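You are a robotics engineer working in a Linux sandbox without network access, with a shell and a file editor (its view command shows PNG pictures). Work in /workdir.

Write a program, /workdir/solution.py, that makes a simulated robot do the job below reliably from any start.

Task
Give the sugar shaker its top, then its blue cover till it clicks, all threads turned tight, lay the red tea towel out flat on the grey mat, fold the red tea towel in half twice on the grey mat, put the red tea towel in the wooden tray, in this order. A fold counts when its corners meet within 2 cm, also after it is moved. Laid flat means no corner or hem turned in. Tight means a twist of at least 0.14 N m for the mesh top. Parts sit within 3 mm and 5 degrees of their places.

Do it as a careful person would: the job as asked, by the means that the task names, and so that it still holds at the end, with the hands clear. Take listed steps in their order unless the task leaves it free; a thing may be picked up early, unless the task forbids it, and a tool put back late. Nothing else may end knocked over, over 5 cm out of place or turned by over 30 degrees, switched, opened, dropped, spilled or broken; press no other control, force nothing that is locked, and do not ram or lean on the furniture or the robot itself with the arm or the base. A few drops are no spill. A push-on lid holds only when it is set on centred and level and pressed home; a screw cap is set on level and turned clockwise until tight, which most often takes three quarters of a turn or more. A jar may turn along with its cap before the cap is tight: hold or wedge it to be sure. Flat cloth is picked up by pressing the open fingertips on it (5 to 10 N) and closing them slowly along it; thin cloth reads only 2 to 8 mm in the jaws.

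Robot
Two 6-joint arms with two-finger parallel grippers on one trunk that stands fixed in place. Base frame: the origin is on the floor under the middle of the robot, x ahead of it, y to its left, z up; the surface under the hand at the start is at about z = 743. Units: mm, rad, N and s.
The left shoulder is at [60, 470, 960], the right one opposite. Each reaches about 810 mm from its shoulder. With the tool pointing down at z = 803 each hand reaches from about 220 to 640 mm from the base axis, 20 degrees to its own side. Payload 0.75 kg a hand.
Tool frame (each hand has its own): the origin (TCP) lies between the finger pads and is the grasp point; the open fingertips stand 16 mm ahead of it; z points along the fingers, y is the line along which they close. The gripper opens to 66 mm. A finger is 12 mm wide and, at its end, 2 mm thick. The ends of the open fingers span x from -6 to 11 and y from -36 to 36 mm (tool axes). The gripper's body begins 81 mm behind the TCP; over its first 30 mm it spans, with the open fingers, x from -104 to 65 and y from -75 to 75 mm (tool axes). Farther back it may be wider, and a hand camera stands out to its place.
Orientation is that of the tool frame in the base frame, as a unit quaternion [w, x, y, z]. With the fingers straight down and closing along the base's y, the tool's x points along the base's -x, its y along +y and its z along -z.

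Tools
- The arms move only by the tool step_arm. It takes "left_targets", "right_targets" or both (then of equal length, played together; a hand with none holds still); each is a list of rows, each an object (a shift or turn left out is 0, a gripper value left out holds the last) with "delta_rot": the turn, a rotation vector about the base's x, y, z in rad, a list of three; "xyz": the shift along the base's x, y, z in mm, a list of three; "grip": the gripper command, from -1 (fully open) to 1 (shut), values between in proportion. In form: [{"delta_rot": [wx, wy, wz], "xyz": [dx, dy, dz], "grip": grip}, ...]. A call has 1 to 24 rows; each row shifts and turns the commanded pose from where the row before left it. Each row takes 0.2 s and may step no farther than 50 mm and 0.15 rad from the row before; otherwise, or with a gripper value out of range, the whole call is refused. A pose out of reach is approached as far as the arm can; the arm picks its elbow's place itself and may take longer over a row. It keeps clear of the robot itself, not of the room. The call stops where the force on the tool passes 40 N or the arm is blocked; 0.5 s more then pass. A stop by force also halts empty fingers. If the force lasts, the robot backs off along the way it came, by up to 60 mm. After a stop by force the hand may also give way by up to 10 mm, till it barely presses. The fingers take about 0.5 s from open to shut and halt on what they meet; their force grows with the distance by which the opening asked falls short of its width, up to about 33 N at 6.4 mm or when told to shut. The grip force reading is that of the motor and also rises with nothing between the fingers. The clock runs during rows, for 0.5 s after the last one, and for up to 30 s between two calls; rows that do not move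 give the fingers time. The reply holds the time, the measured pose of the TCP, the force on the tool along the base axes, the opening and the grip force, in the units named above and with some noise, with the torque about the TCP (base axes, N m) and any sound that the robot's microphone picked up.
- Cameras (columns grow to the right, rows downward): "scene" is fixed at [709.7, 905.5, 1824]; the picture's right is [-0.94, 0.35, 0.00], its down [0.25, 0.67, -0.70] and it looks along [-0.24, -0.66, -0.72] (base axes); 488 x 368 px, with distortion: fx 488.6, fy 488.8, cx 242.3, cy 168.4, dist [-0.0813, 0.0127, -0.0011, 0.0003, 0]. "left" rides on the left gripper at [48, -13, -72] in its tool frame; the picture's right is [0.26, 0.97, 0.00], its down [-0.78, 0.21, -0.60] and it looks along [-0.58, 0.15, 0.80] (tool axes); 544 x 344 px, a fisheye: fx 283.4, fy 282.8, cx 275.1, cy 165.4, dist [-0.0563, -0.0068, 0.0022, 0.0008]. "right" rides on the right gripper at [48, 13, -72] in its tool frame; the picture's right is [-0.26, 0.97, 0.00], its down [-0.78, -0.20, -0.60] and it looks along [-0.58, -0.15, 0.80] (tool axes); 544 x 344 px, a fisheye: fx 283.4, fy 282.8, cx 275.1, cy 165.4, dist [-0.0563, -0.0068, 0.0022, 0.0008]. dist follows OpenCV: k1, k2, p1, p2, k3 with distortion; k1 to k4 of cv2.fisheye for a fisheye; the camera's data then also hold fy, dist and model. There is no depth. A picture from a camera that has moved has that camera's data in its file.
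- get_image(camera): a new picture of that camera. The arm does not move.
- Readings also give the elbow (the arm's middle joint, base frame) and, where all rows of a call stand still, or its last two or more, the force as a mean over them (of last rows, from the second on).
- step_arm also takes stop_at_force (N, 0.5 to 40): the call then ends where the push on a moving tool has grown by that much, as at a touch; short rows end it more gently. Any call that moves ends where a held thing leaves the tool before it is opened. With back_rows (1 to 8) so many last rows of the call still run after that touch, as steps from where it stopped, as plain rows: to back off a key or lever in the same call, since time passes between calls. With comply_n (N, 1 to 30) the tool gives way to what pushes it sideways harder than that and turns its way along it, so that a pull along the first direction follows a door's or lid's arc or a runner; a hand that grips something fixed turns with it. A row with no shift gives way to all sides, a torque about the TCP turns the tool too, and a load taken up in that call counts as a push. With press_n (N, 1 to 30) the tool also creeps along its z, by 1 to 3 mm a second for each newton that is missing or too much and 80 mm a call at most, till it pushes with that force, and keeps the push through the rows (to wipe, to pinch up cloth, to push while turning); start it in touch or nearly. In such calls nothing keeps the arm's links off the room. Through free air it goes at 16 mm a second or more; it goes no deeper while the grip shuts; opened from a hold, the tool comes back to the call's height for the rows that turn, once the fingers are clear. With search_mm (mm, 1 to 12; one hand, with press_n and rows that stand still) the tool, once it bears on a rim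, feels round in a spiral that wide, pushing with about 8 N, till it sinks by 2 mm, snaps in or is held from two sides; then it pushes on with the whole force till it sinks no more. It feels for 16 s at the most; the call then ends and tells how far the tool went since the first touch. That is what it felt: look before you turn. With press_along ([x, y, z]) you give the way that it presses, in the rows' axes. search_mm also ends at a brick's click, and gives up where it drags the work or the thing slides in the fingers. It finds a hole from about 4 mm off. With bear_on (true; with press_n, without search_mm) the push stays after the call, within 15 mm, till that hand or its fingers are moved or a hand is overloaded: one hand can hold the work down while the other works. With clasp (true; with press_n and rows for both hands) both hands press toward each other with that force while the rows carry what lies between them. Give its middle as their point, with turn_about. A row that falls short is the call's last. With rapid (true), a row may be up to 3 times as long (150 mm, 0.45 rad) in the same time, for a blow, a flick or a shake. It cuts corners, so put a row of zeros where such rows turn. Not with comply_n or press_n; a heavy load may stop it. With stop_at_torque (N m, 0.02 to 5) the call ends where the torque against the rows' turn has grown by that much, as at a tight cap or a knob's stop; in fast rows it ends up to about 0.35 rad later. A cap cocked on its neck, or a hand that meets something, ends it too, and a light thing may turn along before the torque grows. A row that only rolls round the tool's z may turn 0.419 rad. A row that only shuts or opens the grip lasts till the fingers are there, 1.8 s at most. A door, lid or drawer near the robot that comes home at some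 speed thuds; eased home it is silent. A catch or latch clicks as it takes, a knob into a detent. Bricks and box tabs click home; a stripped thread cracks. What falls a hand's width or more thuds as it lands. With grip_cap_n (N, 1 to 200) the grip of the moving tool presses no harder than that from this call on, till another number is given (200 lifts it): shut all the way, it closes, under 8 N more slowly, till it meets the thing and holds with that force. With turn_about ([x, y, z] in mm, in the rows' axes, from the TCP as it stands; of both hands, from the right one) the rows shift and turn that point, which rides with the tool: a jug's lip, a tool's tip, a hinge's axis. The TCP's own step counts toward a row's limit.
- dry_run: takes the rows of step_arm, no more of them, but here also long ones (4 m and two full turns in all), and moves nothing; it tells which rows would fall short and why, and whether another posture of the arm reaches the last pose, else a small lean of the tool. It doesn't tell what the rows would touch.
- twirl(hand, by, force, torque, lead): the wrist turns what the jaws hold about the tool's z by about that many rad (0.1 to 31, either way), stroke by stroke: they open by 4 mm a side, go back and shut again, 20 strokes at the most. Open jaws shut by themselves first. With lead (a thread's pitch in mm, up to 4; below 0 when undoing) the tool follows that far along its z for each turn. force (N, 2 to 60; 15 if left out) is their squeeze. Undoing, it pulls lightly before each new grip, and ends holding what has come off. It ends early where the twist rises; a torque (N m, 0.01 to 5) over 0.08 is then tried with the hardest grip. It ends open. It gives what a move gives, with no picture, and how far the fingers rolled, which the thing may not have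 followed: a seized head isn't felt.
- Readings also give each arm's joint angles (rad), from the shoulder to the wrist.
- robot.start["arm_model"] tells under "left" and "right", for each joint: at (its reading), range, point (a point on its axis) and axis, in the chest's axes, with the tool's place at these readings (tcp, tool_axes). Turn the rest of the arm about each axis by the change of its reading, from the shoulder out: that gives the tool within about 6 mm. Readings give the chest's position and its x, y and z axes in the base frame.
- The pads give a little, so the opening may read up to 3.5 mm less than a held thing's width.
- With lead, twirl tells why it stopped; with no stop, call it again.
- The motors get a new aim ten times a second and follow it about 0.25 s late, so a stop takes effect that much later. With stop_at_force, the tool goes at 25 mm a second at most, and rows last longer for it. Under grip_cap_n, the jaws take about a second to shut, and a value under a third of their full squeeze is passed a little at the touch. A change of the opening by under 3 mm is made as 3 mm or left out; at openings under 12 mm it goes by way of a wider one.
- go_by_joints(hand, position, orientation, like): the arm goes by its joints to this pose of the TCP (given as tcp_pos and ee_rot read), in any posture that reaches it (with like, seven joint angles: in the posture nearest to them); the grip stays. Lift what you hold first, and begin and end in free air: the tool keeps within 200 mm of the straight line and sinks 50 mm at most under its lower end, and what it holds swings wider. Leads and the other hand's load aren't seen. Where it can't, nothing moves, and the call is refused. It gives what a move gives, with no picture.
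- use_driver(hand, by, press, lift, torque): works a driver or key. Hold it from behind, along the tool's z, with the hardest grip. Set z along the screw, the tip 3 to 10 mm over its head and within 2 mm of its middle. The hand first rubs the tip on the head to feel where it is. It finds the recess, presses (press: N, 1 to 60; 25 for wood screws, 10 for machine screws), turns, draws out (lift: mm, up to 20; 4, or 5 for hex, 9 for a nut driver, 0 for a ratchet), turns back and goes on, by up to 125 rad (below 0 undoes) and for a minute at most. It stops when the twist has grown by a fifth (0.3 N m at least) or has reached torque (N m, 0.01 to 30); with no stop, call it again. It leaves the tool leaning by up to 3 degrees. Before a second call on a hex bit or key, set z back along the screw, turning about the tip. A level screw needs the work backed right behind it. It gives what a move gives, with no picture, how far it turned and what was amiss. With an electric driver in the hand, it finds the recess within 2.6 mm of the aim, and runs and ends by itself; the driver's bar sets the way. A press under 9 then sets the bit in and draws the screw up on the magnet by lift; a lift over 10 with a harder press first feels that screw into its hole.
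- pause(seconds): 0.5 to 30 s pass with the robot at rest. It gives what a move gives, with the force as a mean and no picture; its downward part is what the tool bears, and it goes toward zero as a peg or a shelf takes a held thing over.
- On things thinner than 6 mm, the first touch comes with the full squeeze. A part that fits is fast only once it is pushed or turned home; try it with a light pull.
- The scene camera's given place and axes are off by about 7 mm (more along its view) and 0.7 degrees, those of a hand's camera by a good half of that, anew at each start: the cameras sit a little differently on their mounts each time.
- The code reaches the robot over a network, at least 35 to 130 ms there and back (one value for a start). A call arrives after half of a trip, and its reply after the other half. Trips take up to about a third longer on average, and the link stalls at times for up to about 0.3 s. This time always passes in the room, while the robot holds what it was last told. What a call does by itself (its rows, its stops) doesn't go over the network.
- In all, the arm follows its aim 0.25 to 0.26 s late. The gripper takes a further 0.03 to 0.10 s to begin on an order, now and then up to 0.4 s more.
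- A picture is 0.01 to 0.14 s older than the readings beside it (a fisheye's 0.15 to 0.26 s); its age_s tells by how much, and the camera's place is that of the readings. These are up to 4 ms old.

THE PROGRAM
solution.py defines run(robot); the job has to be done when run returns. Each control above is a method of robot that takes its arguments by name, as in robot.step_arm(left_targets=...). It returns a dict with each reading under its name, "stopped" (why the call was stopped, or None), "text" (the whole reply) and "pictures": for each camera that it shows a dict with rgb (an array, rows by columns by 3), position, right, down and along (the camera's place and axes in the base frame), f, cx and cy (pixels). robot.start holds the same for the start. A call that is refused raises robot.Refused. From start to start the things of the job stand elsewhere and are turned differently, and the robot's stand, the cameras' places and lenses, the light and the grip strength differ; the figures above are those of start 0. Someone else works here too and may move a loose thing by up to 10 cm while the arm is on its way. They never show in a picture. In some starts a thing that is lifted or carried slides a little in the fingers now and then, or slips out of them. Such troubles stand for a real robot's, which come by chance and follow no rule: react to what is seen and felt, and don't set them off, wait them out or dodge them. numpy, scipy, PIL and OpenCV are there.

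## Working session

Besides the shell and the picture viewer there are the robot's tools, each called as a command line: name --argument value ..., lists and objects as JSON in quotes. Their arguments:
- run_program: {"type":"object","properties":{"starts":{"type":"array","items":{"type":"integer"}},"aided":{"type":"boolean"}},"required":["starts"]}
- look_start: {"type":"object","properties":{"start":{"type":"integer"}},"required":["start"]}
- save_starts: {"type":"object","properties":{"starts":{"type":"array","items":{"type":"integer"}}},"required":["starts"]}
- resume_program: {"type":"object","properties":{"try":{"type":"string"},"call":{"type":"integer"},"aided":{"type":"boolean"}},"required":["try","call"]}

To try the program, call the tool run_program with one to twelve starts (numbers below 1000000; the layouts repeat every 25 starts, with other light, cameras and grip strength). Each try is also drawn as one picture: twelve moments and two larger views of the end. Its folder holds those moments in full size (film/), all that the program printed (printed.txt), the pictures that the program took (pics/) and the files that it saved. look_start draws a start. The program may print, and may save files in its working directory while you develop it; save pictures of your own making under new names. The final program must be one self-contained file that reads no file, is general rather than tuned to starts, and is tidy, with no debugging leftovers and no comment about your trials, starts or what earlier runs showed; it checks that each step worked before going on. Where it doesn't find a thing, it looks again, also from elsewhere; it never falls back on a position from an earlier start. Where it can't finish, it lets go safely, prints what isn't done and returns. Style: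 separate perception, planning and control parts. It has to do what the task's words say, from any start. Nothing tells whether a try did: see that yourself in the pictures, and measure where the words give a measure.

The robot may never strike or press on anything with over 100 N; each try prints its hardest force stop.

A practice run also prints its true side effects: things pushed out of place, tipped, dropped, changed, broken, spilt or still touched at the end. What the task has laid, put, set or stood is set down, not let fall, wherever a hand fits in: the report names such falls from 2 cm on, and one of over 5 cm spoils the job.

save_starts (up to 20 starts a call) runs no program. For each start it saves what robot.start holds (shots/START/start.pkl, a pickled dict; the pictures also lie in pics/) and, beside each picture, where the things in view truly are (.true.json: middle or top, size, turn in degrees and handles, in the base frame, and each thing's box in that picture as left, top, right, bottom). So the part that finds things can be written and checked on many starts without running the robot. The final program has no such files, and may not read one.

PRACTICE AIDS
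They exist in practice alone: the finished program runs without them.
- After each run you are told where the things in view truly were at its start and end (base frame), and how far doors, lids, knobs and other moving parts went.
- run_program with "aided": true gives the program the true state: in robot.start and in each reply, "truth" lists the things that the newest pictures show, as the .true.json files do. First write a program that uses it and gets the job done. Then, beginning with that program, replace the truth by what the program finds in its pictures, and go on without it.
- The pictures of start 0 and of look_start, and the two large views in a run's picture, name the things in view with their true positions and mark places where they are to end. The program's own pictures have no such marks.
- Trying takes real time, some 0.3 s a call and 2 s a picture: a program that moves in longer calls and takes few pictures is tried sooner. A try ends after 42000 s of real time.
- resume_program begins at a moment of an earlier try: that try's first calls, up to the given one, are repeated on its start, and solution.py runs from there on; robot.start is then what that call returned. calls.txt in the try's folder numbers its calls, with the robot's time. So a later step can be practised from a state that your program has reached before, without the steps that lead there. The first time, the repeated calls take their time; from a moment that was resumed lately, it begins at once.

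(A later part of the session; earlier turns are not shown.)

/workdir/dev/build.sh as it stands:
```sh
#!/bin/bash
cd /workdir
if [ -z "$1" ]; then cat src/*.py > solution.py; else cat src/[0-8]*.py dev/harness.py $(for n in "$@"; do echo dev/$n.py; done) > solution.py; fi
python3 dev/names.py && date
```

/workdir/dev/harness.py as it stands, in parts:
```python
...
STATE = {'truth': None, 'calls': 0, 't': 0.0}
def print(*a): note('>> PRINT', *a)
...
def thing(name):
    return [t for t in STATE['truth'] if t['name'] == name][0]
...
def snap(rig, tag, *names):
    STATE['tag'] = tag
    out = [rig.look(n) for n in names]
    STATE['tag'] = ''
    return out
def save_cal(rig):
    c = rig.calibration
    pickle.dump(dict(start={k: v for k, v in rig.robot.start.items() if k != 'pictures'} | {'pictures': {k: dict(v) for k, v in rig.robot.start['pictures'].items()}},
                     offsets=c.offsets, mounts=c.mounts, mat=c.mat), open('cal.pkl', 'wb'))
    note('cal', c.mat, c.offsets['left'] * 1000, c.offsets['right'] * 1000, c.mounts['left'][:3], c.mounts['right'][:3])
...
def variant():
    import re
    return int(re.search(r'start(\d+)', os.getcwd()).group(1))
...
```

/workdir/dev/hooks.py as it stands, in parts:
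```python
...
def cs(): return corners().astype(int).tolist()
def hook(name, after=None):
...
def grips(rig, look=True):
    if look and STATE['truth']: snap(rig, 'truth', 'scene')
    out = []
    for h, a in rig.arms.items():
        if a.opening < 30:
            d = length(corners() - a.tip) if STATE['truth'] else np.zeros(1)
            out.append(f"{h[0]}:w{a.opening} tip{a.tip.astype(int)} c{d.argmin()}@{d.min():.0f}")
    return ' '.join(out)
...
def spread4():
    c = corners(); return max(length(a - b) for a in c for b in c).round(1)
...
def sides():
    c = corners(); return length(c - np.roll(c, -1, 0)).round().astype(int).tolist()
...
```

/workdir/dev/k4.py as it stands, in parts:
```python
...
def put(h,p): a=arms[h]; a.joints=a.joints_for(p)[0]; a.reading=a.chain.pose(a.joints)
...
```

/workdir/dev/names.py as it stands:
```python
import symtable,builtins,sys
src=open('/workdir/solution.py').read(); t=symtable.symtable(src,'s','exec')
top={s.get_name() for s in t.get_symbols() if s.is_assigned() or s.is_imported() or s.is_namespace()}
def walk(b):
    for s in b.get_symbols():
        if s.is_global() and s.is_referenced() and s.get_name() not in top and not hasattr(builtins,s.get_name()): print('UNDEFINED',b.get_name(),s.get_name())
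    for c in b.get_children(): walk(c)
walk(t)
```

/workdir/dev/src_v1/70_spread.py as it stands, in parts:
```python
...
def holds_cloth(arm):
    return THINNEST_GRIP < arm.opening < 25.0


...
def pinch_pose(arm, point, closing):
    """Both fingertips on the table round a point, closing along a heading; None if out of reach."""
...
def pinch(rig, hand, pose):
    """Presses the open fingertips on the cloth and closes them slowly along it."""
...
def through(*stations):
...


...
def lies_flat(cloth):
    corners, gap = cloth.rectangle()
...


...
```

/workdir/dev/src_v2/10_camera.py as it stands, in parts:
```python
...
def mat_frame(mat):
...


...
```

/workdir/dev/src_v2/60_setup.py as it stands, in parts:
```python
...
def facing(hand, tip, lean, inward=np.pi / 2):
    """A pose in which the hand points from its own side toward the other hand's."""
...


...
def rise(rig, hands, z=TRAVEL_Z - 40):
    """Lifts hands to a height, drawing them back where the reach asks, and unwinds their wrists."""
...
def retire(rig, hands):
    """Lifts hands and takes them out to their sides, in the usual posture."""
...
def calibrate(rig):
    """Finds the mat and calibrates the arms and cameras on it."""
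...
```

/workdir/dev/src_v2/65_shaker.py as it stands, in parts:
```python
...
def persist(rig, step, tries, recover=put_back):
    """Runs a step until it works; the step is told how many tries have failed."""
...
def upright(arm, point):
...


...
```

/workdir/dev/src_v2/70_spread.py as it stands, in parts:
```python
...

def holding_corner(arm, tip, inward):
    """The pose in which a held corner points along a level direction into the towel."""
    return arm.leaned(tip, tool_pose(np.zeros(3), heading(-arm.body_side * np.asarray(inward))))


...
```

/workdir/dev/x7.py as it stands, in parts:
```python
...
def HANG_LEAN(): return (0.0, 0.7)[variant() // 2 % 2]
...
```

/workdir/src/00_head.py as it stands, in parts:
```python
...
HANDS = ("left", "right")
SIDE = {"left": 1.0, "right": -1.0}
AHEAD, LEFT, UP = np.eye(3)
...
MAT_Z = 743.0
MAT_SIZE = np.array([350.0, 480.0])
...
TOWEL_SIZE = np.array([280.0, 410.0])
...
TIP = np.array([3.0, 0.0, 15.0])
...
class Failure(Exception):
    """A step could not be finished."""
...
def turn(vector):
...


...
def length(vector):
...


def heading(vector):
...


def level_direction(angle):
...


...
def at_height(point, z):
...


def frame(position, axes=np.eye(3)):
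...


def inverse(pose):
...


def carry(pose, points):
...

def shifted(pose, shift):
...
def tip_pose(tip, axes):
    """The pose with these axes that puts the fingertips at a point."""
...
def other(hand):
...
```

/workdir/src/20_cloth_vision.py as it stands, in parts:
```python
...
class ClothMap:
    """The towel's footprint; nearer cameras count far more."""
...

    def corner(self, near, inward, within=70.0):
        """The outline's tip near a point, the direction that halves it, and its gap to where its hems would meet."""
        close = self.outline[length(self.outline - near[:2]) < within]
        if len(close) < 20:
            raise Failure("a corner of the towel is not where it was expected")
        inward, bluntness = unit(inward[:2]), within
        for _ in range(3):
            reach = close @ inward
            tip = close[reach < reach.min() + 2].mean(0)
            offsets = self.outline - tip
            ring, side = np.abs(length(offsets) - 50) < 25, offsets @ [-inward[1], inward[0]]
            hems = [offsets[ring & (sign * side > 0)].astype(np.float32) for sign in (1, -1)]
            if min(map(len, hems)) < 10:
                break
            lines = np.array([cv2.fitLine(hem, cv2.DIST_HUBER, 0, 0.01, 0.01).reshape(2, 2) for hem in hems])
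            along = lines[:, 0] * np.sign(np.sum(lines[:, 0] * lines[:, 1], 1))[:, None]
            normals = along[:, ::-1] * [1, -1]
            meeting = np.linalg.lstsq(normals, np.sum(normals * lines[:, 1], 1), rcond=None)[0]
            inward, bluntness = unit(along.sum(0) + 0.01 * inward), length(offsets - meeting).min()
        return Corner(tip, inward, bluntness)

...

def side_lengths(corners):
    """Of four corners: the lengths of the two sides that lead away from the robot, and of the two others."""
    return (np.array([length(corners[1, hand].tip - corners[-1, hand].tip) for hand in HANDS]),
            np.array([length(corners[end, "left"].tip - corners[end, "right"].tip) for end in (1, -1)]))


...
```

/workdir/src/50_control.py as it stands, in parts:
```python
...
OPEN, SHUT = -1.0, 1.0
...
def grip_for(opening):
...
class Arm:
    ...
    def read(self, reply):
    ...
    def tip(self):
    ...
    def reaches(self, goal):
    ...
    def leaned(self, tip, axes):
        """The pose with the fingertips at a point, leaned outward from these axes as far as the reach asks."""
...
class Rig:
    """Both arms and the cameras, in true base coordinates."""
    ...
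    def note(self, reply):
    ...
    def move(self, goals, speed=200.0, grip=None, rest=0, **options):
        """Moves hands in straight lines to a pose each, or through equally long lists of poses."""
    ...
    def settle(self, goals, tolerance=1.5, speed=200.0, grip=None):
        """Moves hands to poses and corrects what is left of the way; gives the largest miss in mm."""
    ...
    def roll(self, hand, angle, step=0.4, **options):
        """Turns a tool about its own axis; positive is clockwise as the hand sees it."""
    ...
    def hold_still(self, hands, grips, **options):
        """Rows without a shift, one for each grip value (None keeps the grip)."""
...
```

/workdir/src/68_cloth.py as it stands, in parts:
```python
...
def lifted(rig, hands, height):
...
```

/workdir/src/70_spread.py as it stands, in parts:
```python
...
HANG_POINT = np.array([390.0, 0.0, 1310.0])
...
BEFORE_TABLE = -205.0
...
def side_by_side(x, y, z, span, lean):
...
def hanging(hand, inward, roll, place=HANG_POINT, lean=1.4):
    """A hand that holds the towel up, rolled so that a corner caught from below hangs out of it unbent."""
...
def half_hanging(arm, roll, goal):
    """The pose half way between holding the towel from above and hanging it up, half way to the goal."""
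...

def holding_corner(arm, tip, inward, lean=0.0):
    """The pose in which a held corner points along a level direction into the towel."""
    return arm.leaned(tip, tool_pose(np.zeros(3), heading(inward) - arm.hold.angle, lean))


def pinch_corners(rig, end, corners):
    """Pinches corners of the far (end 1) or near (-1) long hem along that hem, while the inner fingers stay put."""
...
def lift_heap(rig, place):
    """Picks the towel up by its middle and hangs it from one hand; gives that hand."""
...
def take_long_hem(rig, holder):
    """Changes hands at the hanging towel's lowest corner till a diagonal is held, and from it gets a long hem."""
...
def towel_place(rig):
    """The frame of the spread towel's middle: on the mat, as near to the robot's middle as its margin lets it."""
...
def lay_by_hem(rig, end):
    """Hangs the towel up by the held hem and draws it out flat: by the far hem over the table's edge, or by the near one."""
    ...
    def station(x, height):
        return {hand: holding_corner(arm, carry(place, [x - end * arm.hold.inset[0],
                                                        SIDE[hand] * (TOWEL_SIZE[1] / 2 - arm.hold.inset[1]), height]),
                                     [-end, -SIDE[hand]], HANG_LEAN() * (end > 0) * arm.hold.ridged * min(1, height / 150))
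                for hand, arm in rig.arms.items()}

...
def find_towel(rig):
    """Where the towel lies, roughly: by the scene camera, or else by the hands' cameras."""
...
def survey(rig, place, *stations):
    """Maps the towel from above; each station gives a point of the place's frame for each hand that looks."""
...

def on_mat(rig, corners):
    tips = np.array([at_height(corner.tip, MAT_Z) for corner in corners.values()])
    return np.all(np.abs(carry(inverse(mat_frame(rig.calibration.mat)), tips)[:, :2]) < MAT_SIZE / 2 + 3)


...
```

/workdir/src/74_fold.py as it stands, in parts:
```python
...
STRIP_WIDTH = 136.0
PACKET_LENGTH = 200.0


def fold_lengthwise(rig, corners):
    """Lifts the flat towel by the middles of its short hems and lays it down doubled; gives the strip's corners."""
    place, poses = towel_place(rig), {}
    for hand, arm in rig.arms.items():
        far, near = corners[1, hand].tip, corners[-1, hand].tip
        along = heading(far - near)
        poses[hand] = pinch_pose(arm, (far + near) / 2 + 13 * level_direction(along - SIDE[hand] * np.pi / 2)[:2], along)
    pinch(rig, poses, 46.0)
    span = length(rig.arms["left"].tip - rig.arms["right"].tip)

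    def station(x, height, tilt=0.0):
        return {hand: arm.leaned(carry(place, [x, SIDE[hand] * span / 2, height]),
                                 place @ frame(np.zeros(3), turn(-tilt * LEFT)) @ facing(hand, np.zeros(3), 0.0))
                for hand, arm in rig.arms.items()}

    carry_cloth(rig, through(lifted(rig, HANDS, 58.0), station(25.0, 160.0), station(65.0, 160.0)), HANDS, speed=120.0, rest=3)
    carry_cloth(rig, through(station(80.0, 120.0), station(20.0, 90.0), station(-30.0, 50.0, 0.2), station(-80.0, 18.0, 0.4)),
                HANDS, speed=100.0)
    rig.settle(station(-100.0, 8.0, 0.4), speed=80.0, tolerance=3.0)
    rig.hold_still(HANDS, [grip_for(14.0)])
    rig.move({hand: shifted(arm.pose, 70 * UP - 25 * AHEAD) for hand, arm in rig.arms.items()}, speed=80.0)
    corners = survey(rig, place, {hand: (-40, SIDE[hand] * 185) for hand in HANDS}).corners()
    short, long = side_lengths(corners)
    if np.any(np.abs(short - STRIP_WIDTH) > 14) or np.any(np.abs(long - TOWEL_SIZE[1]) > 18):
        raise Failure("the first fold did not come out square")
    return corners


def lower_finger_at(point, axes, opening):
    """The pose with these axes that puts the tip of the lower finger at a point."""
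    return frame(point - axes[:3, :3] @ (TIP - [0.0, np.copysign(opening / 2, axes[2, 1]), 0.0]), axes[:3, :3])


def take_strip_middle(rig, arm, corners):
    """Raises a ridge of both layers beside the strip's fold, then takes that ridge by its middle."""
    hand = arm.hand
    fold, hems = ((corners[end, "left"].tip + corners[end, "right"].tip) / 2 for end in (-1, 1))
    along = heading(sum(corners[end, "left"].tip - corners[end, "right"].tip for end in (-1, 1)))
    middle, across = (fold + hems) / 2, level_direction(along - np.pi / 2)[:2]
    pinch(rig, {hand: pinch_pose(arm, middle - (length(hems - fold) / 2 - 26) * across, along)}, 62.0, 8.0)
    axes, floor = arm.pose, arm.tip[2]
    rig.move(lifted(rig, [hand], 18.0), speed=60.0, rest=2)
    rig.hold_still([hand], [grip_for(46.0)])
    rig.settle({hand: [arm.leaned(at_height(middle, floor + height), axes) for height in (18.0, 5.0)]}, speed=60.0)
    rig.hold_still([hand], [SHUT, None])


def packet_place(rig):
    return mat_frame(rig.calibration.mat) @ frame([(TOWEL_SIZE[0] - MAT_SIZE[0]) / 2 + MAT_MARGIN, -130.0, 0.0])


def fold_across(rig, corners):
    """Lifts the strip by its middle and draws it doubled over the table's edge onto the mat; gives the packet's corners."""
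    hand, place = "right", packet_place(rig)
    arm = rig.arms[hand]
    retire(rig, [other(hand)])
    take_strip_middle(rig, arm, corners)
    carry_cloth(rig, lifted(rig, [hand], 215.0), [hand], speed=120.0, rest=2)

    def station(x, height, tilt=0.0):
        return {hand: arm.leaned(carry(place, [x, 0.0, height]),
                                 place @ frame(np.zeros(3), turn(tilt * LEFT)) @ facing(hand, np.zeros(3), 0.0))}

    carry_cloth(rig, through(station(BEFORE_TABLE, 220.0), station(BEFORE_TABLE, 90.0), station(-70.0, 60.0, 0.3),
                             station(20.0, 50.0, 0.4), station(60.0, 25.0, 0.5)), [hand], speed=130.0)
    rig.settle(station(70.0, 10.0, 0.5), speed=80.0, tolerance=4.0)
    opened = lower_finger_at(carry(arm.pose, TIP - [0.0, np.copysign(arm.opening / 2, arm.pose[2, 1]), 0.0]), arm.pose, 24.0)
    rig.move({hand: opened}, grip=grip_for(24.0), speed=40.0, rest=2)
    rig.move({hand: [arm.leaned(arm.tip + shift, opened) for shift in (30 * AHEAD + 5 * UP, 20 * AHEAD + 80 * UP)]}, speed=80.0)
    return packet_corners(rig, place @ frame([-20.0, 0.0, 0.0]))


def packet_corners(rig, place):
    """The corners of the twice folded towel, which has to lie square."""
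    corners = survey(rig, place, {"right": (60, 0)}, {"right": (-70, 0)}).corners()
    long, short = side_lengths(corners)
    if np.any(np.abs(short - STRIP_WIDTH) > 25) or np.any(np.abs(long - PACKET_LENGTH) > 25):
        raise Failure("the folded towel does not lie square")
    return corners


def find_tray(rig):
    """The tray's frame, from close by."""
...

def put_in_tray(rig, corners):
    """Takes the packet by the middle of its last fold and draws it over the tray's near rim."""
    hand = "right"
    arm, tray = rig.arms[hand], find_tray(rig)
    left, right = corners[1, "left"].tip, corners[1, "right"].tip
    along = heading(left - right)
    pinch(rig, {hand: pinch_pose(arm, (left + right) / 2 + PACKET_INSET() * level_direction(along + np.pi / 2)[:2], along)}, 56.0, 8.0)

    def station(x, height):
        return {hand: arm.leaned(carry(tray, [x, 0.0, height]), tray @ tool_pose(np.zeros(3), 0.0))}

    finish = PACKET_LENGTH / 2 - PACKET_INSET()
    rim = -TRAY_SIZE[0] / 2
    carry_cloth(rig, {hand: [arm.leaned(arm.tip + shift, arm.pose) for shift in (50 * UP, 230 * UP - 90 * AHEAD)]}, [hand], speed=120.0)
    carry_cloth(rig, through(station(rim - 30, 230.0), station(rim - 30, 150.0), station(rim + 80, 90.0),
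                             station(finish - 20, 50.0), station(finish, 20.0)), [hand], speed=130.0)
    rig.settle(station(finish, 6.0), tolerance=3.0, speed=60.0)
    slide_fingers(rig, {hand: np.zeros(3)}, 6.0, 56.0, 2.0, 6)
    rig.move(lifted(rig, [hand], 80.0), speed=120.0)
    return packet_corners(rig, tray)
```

```bash
cd /workdir; cp -r src dev/src_v3; python3 - <<'EOF'
p='src/20_cloth_vision.py'; s=open(p).read()
s=s.replace('''def side_lengths(corners):''','''def fit_rectangle(corners, size):
    """The frame of the rectangle of this size that fits four corners best, and how far each lies off its place."""
    tips = np.array([at_height(corner.tip, MAT_Z) for corner in corners.values()])
    ideal = np.array([[end * size[0] / 2, SIDE[hand] * size[1] / 2, 0.0] for end, hand in corners])
    place = frame(tips.mean(0), turn(np.arctan2(np.cross(ideal, tips)[:, 2].sum(), np.sum(ideal * tips)) * UP))
    return place, dict(zip(corners, length(carry(place, ideal) - tips)))


def side_lengths(corners):''')
s=s.replace('''    def corner(self, near, inward, within=70.0):''','''    def dent(self, place, size):
        """How far the outline reaches into a rectangle at the most."""
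        inside = np.abs((self.outline - place[:2, 3]) @ place[:2, :2])
        return np.min(size / 2 - inside, axis=1).max()

    def corner(self, near, inward, within=70.0):''')
open(p,'w').write(s)

p='src/70_spread.py'; s=open(p).read()
s=s.replace('''[-end, -SIDE[hand]], HANG_LEAN() * (end > 0) * arm.hold.ridged * min(1, height / 150))''','''[-end, -SIDE[hand]])''')
s=s.replace('''def holding_corner(arm, tip, inward, lean=0.0):''','''def holding_corner(arm, tip, inward):''').replace("heading(inward) - arm.hold.angle, lean))","heading(inward) - arm.hold.angle))")
i=s.index('def on_mat(rig, corners):')
s=s[:i]+'''def lies_flat(rig, cloth, corners):
    """Whether the towel fills its whole rectangle, and that on the mat."""
    place, misses = fit_rectangle(corners, TOWEL_SIZE)
    tips = carry(inverse(mat_frame(rig.calibration.mat)), [at_height(corner.tip, MAT_Z) for corner in corners.values()])
    return max(misses.values()) < 8.5 and cloth.dent(place, TOWEL_SIZE) < 11.5 and np.all(np.abs(tips[:, :2]) < MAT_SIZE / 2 + 5)


def hem_flaws(corners):
    """For both long hems: how much is missing of their length and of their corners."""
    return {end: abs(size - TOWEL_SIZE[1]) + max(corners[end, hand].bluntness for hand in HANDS)
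            for end, size in zip((1, -1), side_lengths(corners)[1])}


def spread_towel(rig):
    """Lays the towel out on the mat, again and again by its better hem, till it is flat; gives its corners."""
    take_long_hem(rig, lift_heap(rig, find_towel(rig)))
    end = 1
    for tries_left in range(6, -1, -1):
        lay_by_hem(rig, end)
        cloth = survey(rig, towel_place(rig), *({hand: (x, SIDE[hand] * y) for hand in HANDS} for x, y in ((115, 185), (-125, 165))))
        corners = cloth.corners()
        if lies_flat(rig, cloth, corners):
            return corners
        flaws = hem_flaws(corners)
        end = end if flaws[end] + 8 < flaws[-end] else -end
        if not tries_left or flaws[end] > 45:
            raise Failure("the towel did not come to lie flat")
        pinch_corners(rig, end, {hand: corners[end, hand] for hand in HANDS})


def put_towel_down(rig):
    """Lays the towel on the mat if a hand holds it up, lets go and takes the hands away."""
    idle, arm = sorted(rig.arms.values(), key=lambda arm: (holds_cloth(arm), arm.tip[2]))
    hand, place = arm.hand, towel_place(rig)
    rig.hold_still([idle.hand], [OPEN])
    retire(rig, [idle.hand])
    if holds_cloth(arm) and arm.tip[2] > MAT_Z + 30:
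        rise(rig, [hand], 1100.0)
        rig.roll(hand, -arm.joints[5])
        route = [at_height(place[:3, 3] * [0.9, 0, 0], 1100.0), carry(place, [0.0, SIDE[hand] * 160, 15.0])]
        rig.move({hand: [arm.leaned(point, upright(arm, point)) for point in route]}, speed=170.0)
    rig.hold_still([hand], [OPEN])
    retire(rig, HANDS)
'''
open(p,'w').write(s)

p='src/74_fold.py'; s=open(p).read()
s=s.replace('''    short, long = side_lengths(corners)
    if np.any(np.abs(short - STRIP_WIDTH) > 14) or np.any(np.abs(long - TOWEL_SIZE[1]) > 18):''','''    short, long = side_lengths(corners)
    if np.any(np.abs(short - STRIP_WIDTH) > 22) or abs(long[0] - TOWEL_SIZE[1]) > 15 or long[1] < TOWEL_SIZE[1] - 45:''')
i=s.index('def take_strip_middle'); j=s.index('def packet_place')
s=s[:i]+'''def take_strip_middle(rig, arm, corners):
    """Raises a ridge of both layers beside the strip's fold, then takes that ridge by its middle."""
    hand, left, right = arm.hand, corners[1, "left"].tip, corners[1, "right"].tip
    along = heading(left - right)
    across = level_direction(along - np.pi / 2)[:2]
    middle = (left + right) / 2 - STRIP_WIDTH / 2 * across
    pinch(rig, {hand: pinch_pose(arm, middle - (STRIP_WIDTH / 2 - 26) * across, along)}, 62.0, 8.0)
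    axes, floor = arm.pose, arm.tip[2]
    rig.move(lifted(rig, [hand], 18.0), speed=60.0, rest=2)
    for height in (RIDGE_HEIGHT(), 6.0, 4.0):
        rig.hold_still([hand], [grip_for(46.0)])
        rig.settle({hand: arm.leaned(at_height(middle, floor + 20), axes)}, tolerance=3.0, speed=60.0)
        rig.move({hand: arm.leaned(at_height(middle, floor + height), axes)}, speed=40.0, rest=2)
        rig.hold_still([hand], [SHUT, None])
        if arm.opening > TWO_LAYERS:
            return
    raise Failure("the fingers did not get both layers of the folded towel")


'''+s[j:]
s=s.replace("PACKET_LENGTH = 200.0\n","PACKET_LENGTH = 203.0\nTWO_LAYERS = 3.2\nCREASE_OPENING = 50.0\n")
i=s.index('def put_in_tray')
s=s[:i]+'''def take_crease(rig, arm, corners):
    """Pins the packet beside its last fold with one finger and pushes that fold up against it with the other."""
    left, right = corners[1, "left"].tip, corners[1, "right"].tip
    outward = level_direction(heading(left - right) - np.pi / 2)
    pose = pinch_pose(arm, (left + right) / 2 + (9 - CREASE_OPENING / 2) * outward[:2], heading(outward))
    if pose is not None:
        pose = tip_pose(carry(pose, TIP) + 2 * UP, turn(CREASE_TILT() * np.cross(UP, outward)) @ pose[:3, :3])
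    pinch(rig, {arm.hand: pose}, CREASE_OPENING, shifts={arm.hand: -CREASE_OPENING / 2 * outward})


def put_in_tray(rig, corners):
    """Takes the packet by its last fold and draws it over the tray's near rim."""
    hand = "right"
    arm, tray = rig.arms[hand], find_tray(rig)
    take_crease(rig, arm, corners)

    def station(x, height, tilt=0.0):
        return {hand: arm.leaned(carry(tray, [x, 0.0, height]),
                                 tray @ frame(np.zeros(3), turn(tilt * LEFT)) @ facing(hand, np.zeros(3), 0.3))}

    finish = PACKET_LENGTH / 2 - CREASE_OPENING + 15
    carry_cloth(rig, {hand: [arm.leaned(arm.tip + shift, arm.pose) for shift in (50 * UP - 10 * AHEAD, 215 * UP - 120 * AHEAD)]},
                [hand], speed=120.0)
    carry_cloth(rig, through(station(BEFORE_TABLE, 215.0), station(BEFORE_TABLE, 120.0), station(-70.0, 75.0, 0.2),
                             station(finish - 30, 45.0, 0.25), station(finish - 5, 22.0, 0.25)), [hand], speed=130.0)
    rig.settle(station(finish, 10.0, 0.25), tolerance=4.0, speed=60.0)
    rig.move({hand: shifted(arm.pose, 15 * tray[:3, 0] + 3 * UP)}, grip=grip_for(36.0), speed=30.0, rest=2)
    rig.move({hand: shifted(arm.pose, 15 * tray[:3, 0] + 80 * UP)}, speed=80.0)
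    return packet_corners(rig, tray)
'''
open(p,'w').write(s)
EOF
cat > dev/x8.py <<'EOF'
def RIDGE_HEIGHT(): return (8.0, 12.0)[variant() % 2]
def CREASE_TILT(): return (0.0, 0.15)[variant() // 2 % 2]
CREASE_OPENING = (52.0, 40.0)[variant() // 4 % 2]
def ctext(c): return [(k.tip.round().astype(int).tolist(), round(float(k.bluntness))) for k in c.values()]
def truth_line():
    t = thing('red tea towel'); return f"TRUE {cs()} {sides()} top {t['top_z']} open {t['lies_open']} spread {spread4()}"
_corners = ClothMap.corners
def _logged_corners(self):
    try: c = _corners(self)
    except Failure: note('>> SURVEY failed', truth_line()); raise
    place, misses = fit_rectangle(c, TOWEL_SIZE)
    extra = f"miss {max(misses.values()):.0f} dent {self.dent(place, TOWEL_SIZE):.0f}" if self.area > 80000 else ''
    note('>> SURVEY', extra, [round(float(k.bluntness)) for k in c.values()], [x.round().tolist() for x in side_lengths(c)], truth_line()); return c
ClothMap.corners = _logged_corners
hook('flaps', lambda r, cam, *a: f"{ {h: round(float(v), 2) for h, v in r[1].items()} }")
hook('lay_diagonal', lambda r, rig, *a: (snap(rig, 'diagonal', 'left', 'right'), '')[1])
hook('take_strip_middle', lambda r, rig, *a: (snap(rig, 'ridge', 'right'), grips(rig, False) + truth_line())[1])
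hook('take_crease', lambda r, rig, *a: (snap(rig, 'crease', 'right'), grips(rig, False) + truth_line())[1])
hook('put_towel_down')
_carry = carry_cloth
def carry_cloth(rig, goals, holding, **k):
    who = sys._getframe(1).f_code.co_name
    _carry(rig, goals, holding, **k)
    if who in ('fold_across', 'put_in_tray'):
        snap(rig, 'hang', 'scene'); note('>>   carried', grips(rig, False), truth_line())
_note = Rig.note
def _limited(self, reply):
    if STATE['t'] > LIMIT: raise KeyboardInterrupt('time')
    return _note(self, reply)
Rig.note = _limited
LIMIT = 480
def towel(rig):
    c = spread_towel(rig); note('>> FLAT')
    c = fold_lengthwise(rig, c); note('>> STRIP')
    c = fold_across(rig, c); note('>> PACKET')
    for k in range(3):
        c = put_in_tray(rig, c); note('>> TRAY')
def experiment(robot):
    rig = Rig(robot); calibrate(rig); save_cal(rig)
    persist(rig, lambda count: towel(rig), 5, put_towel_down)
EOF
cat dev/k9.py; dev/build.sh hooks x8
```

```text
from k4 import *
lib.PACKET_INSET=lambda:14.
lib.slide_fingers=lambda *a,**k:None
def rect(c,l,w):
    return {(e,h):Corner(np.array([c[0]+e*l/2,c[1]+SIDE[h]*w/2]),unit(np.array([-e,-SIDE[h]])),0) for e in (1,-1) for h in HANDS}
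class M:
    def __init__(s,c): s.c=c
    def corners(s): return s.c
Rig.look=lambda *a,**k:None
Rig.roll=lambda *a,**k:None
real=lib.survey
for mat,trays in (([443,-60,0],[(423,-446,.17),(399,-480,-.17)]),([443,40,0],[(423,-330,.17),(399,-380,-.17)]),([493,-110,0],[(473,-480,.17),(449,-530,-.17)])):
  rig.calibration.mat=np.array(mat,float); p=towel_place(rig)[:3,3]; print(mat,p)
  for h in HANDS: put(h,side_by_side(390,0,900,440,0.3)[h])
  def fake(c):
    def f(rig,place,*st):
        for s in st: look_down(rig,{h:carry(place,[*q,0.]) for h,q in s.items()},230.)
        return M(c)
    lib.survey=f
  fake(rect(p+[-45,0,0],136,410)); c=fold_lengthwise(rig,rect(p,280,410))
  fake(rect(p+[-20,-80,0],200,136)); c=fold_across(rig,c); print(' fold lean',np.arccos(-arms['right'].pose[2,2]))
  for t in trays:
    lib.find_tray=lambda rig:frame([t[0],t[1],745],turn(t[2]*UP)); print(' tray',t)
    put_in_tray(rig,c)
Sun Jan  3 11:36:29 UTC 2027
```

```bash
cd /workdir/dev; sed -i 's/^lib.PACKET_INSET=.*/lib.RIDGE_HEIGHT=lambda:8.; lib.CREASE_TILT=lambda:.15; lib.TWO_LAYERS=0/' k9.py; sed -i 's/^    put_in_tray(rig,c)/    put_in_tray(rig,c); put_in_tray(rig,rect(t,200,136))/' k9.py; cat >> k9.py <<'EOF'
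def roll(self,h,a,**k):
    x=self.arms[h]; x.joints=x.joints+np.eye(6)[5]*a; x.reading=x.chain.pose(x.joints)
Rig.roll=roll; Rig.untangle=lambda self,h,p:(print('untangle',h),put(h,p))
for h in HANDS:
  for inw in (0.2,0.9,1.5):
   for r in (0,2.5):
    put(h,side_by_side(390,0,1100,300,0.3)[h]); rig.move({h:[half_hanging(arms[h],r,HANG_POINT),hanging(h,1.5,r),hanging(h,inw,r)]}); put(other(h),facing(other(h),[390,0,860],1.3,1.9))
    print(h,inw,r); put_towel_down(rig)
EOF
python3 k9.py 2>&1 | cut -c1-200
```

```text
[443, -60, 0] [420. -37. 743.]
   <module> fold_across r [ 519. -185.  776.] lean 0.37 [ 0.47  1.22  0.45  0.23  1.76 -1.11] miss 35 fast 0.28 bend 1.76
 fold lean 0.06495155665100703
 tray (423, -446, 0.17)
 tray (399, -480, -0.17)
[443, 40, 0] [420.  17. 743.]
   <module> fold_across r [506. -91. 772.] lean 0.33 [ 0.59  1.22  0.45  0.31  1.56 -1.05] miss 25 fast 0.24 bend 1.56
 fold lean 0.06494988711190038
 tray (423, -330, 0.17)
   take_crease pinch r [457. -87. 769.] lean 0.26 [ 0.72  1.22  0.45  0.14  1.69 -0.84] miss 53 fast 0.28 bend 1.23
   pinch settle r [469. -76. 766.] lean 0.20 [ 0.72  1.22  0.45  0.14  1.62 -0.85] miss 23 fast 0.04 bend 1.62
   pinch settle r [469. -76. 766.] lean 0.20 [ 0.72  1.22  0.45  0.14  1.62 -0.85] miss 23 fast 0.00 bend 1.62
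   pinch settle r [469. -76. 766.] lean 0.20 [ 0.72  1.22  0.45  0.14  1.62 -0.85] miss 23 fast 0.00 bend 1.62
   pinch settle r [469. -76. 766.] lean 0.20 [ 0.72  1.22  0.45  0.14  1.62 -0.85] miss 23 fast 0.00 bend 1.62
   take_crease pinch r [474. -71. 765.] lean 0.18 [ 0.72  1.22  0.45  0.14  1.58 -0.85] miss 23 fast 0.03 bend 1.58
 tray (399, -380, -0.17)
   take_crease pinch r [457. -87. 769.] lean 0.26 [ 0.72  1.22  0.45  0.14  1.69 -0.84] miss 53 fast 0.32 bend 1.04
   pinch settle r [469. -76. 766.] lean 0.20 [ 0.72  1.22  0.45  0.14  1.62 -0.85] miss 23 fast 0.04 bend 1.62
   pinch settle r [469. -76. 766.] lean 0.20 [ 0.72  1.22  0.45  0.14  1.62 -0.85] miss 23 fast 0.00 bend 1.62
   pinch settle r [469. -76. 766.] lean 0.20 [ 0.72  1.22  0.45  0.14  1.62 -0.85] miss 23 fast 0.00 bend 1.62
   pinch settle r [469. -76. 766.] lean 0.20 [ 0.72  1.22  0.45  0.14  1.62 -0.85] miss 23 fast 0.00 bend 1.62
   take_crease pinch r [474. -71. 765.] lean 0.18 [ 0.72  1.22  0.45  0.14  1.58 -0.85] miss 23 fast 0.03 bend 1.58
[493, -110, 0] [470. -87. 743.]
 fold lean 0.06495138252408576
 tray (473, -480, 0.17)
   put_in_tray carry_cloth r [ 536. -467.  767.] lean 0.39 [-0.09  0.88  1.16  0.23  1.42  3.05] miss 272 fast 0.16 bend 1.05
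   put_in_tray settle r [ 541. -466.  755.] lean 0.39 [-0.09  0.92  1.13  0.23  1.41  3.05] miss 272 fast 0.00 bend 1.41
   put_in_tray settle r [ 541. -466.  755.] lean 0.39 [-0.09  0.92  1.13  0.23  1.41  3.05] miss 272 fast 0.00 bend 1.41
   put_in_tray settle r [ 541. -466.  755.] lean 0.39 [-0.09  0.92  1.13  0.23  1.41  3.05] miss 272 fast 0.00 bend 1.41
   put_in_tray settle r [ 541. -466.  755.] lean 0.39 [-0.09  0.92  1.13  0.23  1.41  3.05] miss 272 fast 0.00 bend 1.41
   <module> put_in_tray r [ 556. -464.  758.] lean 0.39 [-0.09  0.97  1.02  0.23  1.47  3.05] miss 4 fast 0.11 bend 1.47
   <module> put_in_tray r [ 571. -461.  838.] lean 0.39 [-0.08  0.92  0.83  0.23  1.7   3.05] miss 12 fast 0.08 bend 1.54
   f look_down r [ 498. -470.  882.] lean 0.07 [ 0.01  0.4   1.56 -0.02  1.24  3.05] miss 597 fast 0.05 bend 1.19
   f look_down r [ 370. -490.  882.] lean 0.06 [-0.06  0.03  2.11 -0.    1.07  3.05] miss 594 fast 0.02 bend 1.07
 tray (449, -530, -0.17)
   take_crease pinch r [ 536. -162.  797.] lean 0.15 [0.54 1.09 0.6  0.08 1.58 3.05] miss 439 fast 0.24 bend 1.06
   pinch settle r [ 536. -163.  762.] lean 0.15 [0.54 1.14 0.63 0.08 1.5  3.05] miss 438 fast 0.00 bend 1.50
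   pinch settle r [ 536. -163.  762.] lean 0.15 [0.54 1.14 0.63 0.08 1.5  3.05] miss 438 fast 0.00 bend 1.50
   pinch settle r [ 536. -163.  762.] lean 0.15 [0.54 1.14 0.63 0.08 1.5  3.05] miss 438 fast 0.00 bend 1.50
   pinch settle r [ 536. -163.  762.] lean 0.15 [0.54 1.14 0.63 0.08 1.5  3.05] miss 438 fast 0.00 bend 1.50
   take_crease pinch r [ 536. -163.  747.] lean 0.15 [0.54 1.16 0.63 0.08 1.48 3.05] miss 438 fast 0.00 bend 1.48
   put_in_tray carry_cloth r [ 513. -539.  767.] lean 0.39 [-0.28  0.79  1.34  0.28  1.29  3.05] miss 294 fast 0.43 bend 0.12
   put_in_tray settle r [ 518. -539.  755.] lean 0.39 [-0.27  0.83  1.31  0.28  1.29  3.05] miss 294 fast 0.00 bend 1.29
   put_in_tray settle r [ 518. -539.  755.] lean 0.39 [-0.27  0.83  1.31  0.28  1.29  3.05] miss 294 fast 0.00 bend 1.29
   put_in_tray settle r [ 518. -539.  755.] lean 0.39 [-0.27  0.83  1.31  0.28  1.29  3.05] miss 294 fast 0.00 bend 1.29
   put_in_tray settle r [ 518. -539.  755.] lean 0.39 [-0.27  0.83  1.31  0.28  1.29  3.05] miss 294 fast 0.00 bend 1.29
   <module> put_in_tray r [ 533. -542.  758.] lean 0.39 [-0.27  0.87  1.22  0.28  1.34  3.05] miss 4 fast 0.10 bend 1.34
   <module> put_in_tray r [ 548. -544.  838.] lean 0.39 [-0.27  0.8   1.07  0.27  1.55  3.05] miss 13 fast 0.08 bend 1.40
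   f look_down r [ 475. -535.  882.] lean 0.07 [-0.15  0.35  1.65 -0.02  1.21  3.05] miss 597 fast 0.04 bend 1.13
   f look_down r [ 347. -513.  882.] lean 0.06 [-0.15 -0.03  2.18 -0.    1.05  3.05] miss 594 fast 0.02 bend 1.05
left 0.2 0
Traceback (most recent call last):
  File "/workdir/dev/k9.py", line 31, in <module>
    put(h,side_by_side(390,0,1100,300,0.3)[h]); rig.move({h:[half_hanging(arms[h],r,HANG_POINT),hanging(h,1.5,r),hanging(h,inw,r)]}); put(other(h),facing(other(h),[390,0,860],1.3,1.9))
                                                ~~~~~~~~^^^^^^^^^^^^^^^^^^^^^^^^^^^^^^^^^^^^^^^^^^^^^^^^^^^^^^^^^^^^^^^^^^^^^^^^^^^^
  File "/workdir/dev/k4.py", line 12, in fake_move
    if worst>1 or fast>0.5 or VERB: print('  ',sys._getframe(2).f_code.co_name,sys._getframe(1).f_code.co_name,h[0],a.tip.round(),'lean %.2f'%np.arccos(-a.pose[2,2]),q,'miss %.0f fast %.2f bend %.2f'%
                                               ~~~~~~~~~~~~~^^^
ValueError: call stack is not deep enough
```

```bash
cd /workdir; python3 - <<'EOF'
p='src/74_fold.py'; s=open(p).read()
s=s.replace('''def fold_lengthwise(rig, corners):''','''def crosswise(arm, place, point, tilt=0.0, least_lean=0.0):
    """The pose at a point of a place that closes along its x; the far finger is the lower one if the tilt is above 0."""
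    for lean in np.arange(least_lean, 1.2, 0.05):
        pose = place @ tip_pose(point, frame(np.zeros(3), turn(tilt * LEFT)) @ facing(arm.hand, np.zeros(3), lean))
        if arm.reaches(pose) and arm.reaches(shifted(pose, 50 * UP)):
            return pose
    raise Failure("the towel lies out of reach")


def fold_lengthwise(rig, corners):''')
s=s.replace('''        return {hand: arm.leaned(carry(place, [x, SIDE[hand] * span / 2, height]),
                                 place @ frame(np.zeros(3), turn(-tilt * LEFT)) @ facing(hand, np.zeros(3), 0.0))
                for hand, arm in rig.arms.items()}''','''        return {hand: crosswise(arm, place, [x, SIDE[hand] * span / 2, height], -tilt) for hand, arm in rig.arms.items()}''')
s=s.replace('''        return {hand: arm.leaned(carry(place, [x, 0.0, height]),
                                 place @ frame(np.zeros(3), turn(tilt * LEFT)) @ facing(hand, np.zeros(3), 0.0))}''','''        return {hand: crosswise(arm, place, [x, 0.0, height], tilt)}''')
s=s.replace('''        return {hand: arm.leaned(carry(tray, [x, 0.0, height]),
                                 tray @ frame(np.zeros(3), turn(tilt * LEFT)) @ facing(hand, np.zeros(3), 0.3))}''','''        return {hand: crosswise(arm, tray, [x, 0.0, height], tilt, 0.3)}''')
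s=s.replace('''    pose = pinch_pose(arm, (left + right) / 2 + (9 - CREASE_OPENING / 2) * outward[:2], heading(outward))
    if pose is not None:
        pose = tip_pose(carry(pose, TIP) + 2 * UP, turn(CREASE_TILT() * np.cross(UP, outward)) @ pose[:3, :3])
''','''    crease = frame(at_height((left + right) / 2, MAT_Z), turn(heading(outward) * UP))
    pose = crosswise(arm, crease, [9 - CREASE_OPENING / 2, 0.0, 4.0], CREASE_TILT())
''')
s=s.replace("MAT_MARGIN, -130.0, 0.0])","MAT_MARGIN, -150.0, 0.0])")
s=s.replace('''station(20.0, 50.0, 0.4), station(60.0, 25.0, 0.5)), [hand], speed=130.0)
    rig.settle(station(70.0, 10.0, 0.5)''','''station(15.0, 50.0, 0.4), station(52.0, 25.0, 0.5)), [hand], speed=130.0)
    rig.settle(station(62.0, 10.0, 0.5)''')
s=s.replace('''    rig.move({hand: [arm.leaned(arm.tip + shift, opened) for shift in (30 * AHEAD + 5 * UP, 20 * AHEAD + 80 * UP)]}, speed=80.0)
    return packet_corners(rig, place @ frame([-20.0, 0.0, 0.0]))''','''    rig.move(through(station(84.0, 20.0, 0.5), station(80.0, 80.0, 0.3)), speed=80.0)
    return packet_corners(rig, place @ frame([-25.0, 0.0, 0.0]))''')
open(p,'w').write(s)
EOF
cd dev; sed -i 's/^for h in HANDS:$/def go():\n for h in HANDS:/' k9.py; echo 'go()' >> k9.py; python3 k9.py 2>&1 | cut -c1-200
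```

```text
[443, -60, 0] [420. -37. 743.]
   <module> fold_across r [ 509. -206.  770.] lean 0.46 [ 0.44  1.22  0.5   0.26  1.8  -1.12] miss 30 fast 0.25 bend 1.80
 fold lean 0.06495177760453152
 tray (423, -446, 0.17)
 tray (399, -480, -0.17)
[443, 40, 0] [420.  17. 743.]
   <module> fold_across r [ 507. -107.  763.] lean 0.68 [ 0.45  1.22  0.6   0.66  1.51 -1.11] miss 23 fast 0.22 bend 1.51
 fold lean 0.0649505038703805
 tray (423, -330, 0.17)
 tray (399, -380, -0.17)
[493, -110, 0] [470. -87. 743.]
   <module> fold_across r [ 558. -259.  763.] lean 0.67 [ 0.19  1.22  0.6   0.58  1.66 -1.32] miss 22 fast 0.24 bend 1.66
Traceback (most recent call last):
  File "/workdir/dev/k9.py", line 21, in <module>
    fake(rect(p+[-20,-80,0],200,136)); c=fold_across(rig,c); print(' fold lean',np.arccos(-arms['right'].pose[2,2]))
                                         ~~~~~~~~~~~^^^^^^^
  File "lib", line 1967, in fold_across
  File "lib", line 1960, in station
  File "lib", line 1894, in crosswise
lib.Failure: the towel lies out of reach
```

```bash
cd /workdir; python3 - <<'EOF'
p='src/74_fold.py'; s=open(p).read()
i=s.index('def lower_finger_at'); j=s.index('def take_strip_middle'); s=s[:i]+s[j:]
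i=s.index('def fold_across'); j=s.index('def packet_corners')
s=s[:i]+'''def lay_packet(rig, arm, place, finish, least_lean=0.0):
    """Draws the hanging packet over the table's edge till the grip is at the finish, and lets go."""

    def station(x, height, tilt=0.0):
        return {arm.hand: crosswise(arm, place, [x, 0.0, height], tilt, least_lean)}

    carry_cloth(rig, through(station(BEFORE_TABLE, 218.0), station(BEFORE_TABLE, 105.0), station(-70.0, 68.0, 0.2),
                             station(finish - 40, 45.0, 0.3), station(finish - 8, 22.0, 0.3)), [arm.hand], speed=130.0)
    rig.settle(station(finish, 10.0, 0.3), tolerance=4.0, speed=60.0)
    rig.move(station(finish + 12, 12.0, 0.3), grip=grip_for(34.0), speed=30.0, rest=2)
    rig.move(station(finish + 20, 70.0, 0.1), speed=80.0)


def fold_across(rig, corners):
    """Lifts the strip by its middle and lays it on the mat doubled; gives the packet's corners."""
    arm, place = rig.arms["right"], packet_place(rig)
    retire(rig, ["left"])
    take_strip_middle(rig, arm, corners)
    carry_cloth(rig, lifted(rig, [arm.hand], 212.0), [arm.hand], speed=120.0, rest=2)
    lay_packet(rig, arm, place, 62.0)
    return packet_corners(rig, place @ frame([-25.0, 0.0, 0.0]))


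'''+s[j:]
i=s.index('def put_in_tray')
s=s[:i]+'''def put_in_tray(rig, corners):
    """Takes the packet by its last fold and draws it over the tray's near rim."""
    arm, tray = rig.arms["right"], find_tray(rig)
    take_crease(rig, arm, corners)
    carry_cloth(rig, {arm.hand: [arm.leaned(arm.tip + shift, arm.pose) for shift in (50 * UP - 10 * AHEAD, 215 * UP - 120 * AHEAD)]},
                [arm.hand], speed=120.0)
    lay_packet(rig, arm, tray, PACKET_LENGTH / 2 - CREASE_OPENING + 15, 0.3)
    return packet_corners(rig, tray)
'''
open(p,'w').write(s)
EOF
sed -i "s/('fold_across', 'put_in_tray')/('fold_across', 'put_in_tray', 'lay_packet')/" dev/x8.py
cd dev; sed -i 's/rect(p+\[-20,-80,0\],200,136)/rect(packet_place(rig)[:3,3]+[-25,0,0],200,136)/' k9.py; python3 k9.py 2>&1 | cut -c1-200
```

```text
[443, -60, 0] [420. -37. 743.]
 fold lean 0.0649517774762949
 tray (423, -446, 0.17)
 tray (399, -480, -0.17)
[443, 40, 0] [420.  17. 743.]
 fold lean 0.06495050382405566
 tray (423, -330, 0.17)
 tray (399, -380, -0.17)
[493, -110, 0] [470. -87. 743.]
 fold lean 0.06495163067845598
 tray (473, -480, 0.17)
 tray (449, -530, -0.17)
left 0.2 0
   <module> go l [ 390.   -1. 1309.] lean 1.40 [ 1.29  0.41  0.7  -1.19  1.23  3.05] miss 91 fast 0.34 bend 0.47
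left 0.2 2.5
left 0.9 0
left 0.9 2.5
left 1.5 0
left 1.5 2.5
right 0.2 0
   <module> go r [ 390.    1. 1309.] lean 1.40 [ 1.29  0.41  0.7  -1.19  1.23  3.05] miss 91 fast 0.34 bend 0.48
right 0.2 2.5
right 0.9 0
right 0.9 2.5
right 1.5 0
right 1.5 2.5
```

```bash
cd /workdir; dev/build.sh hooks x8
```

```text
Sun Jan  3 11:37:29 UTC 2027
```

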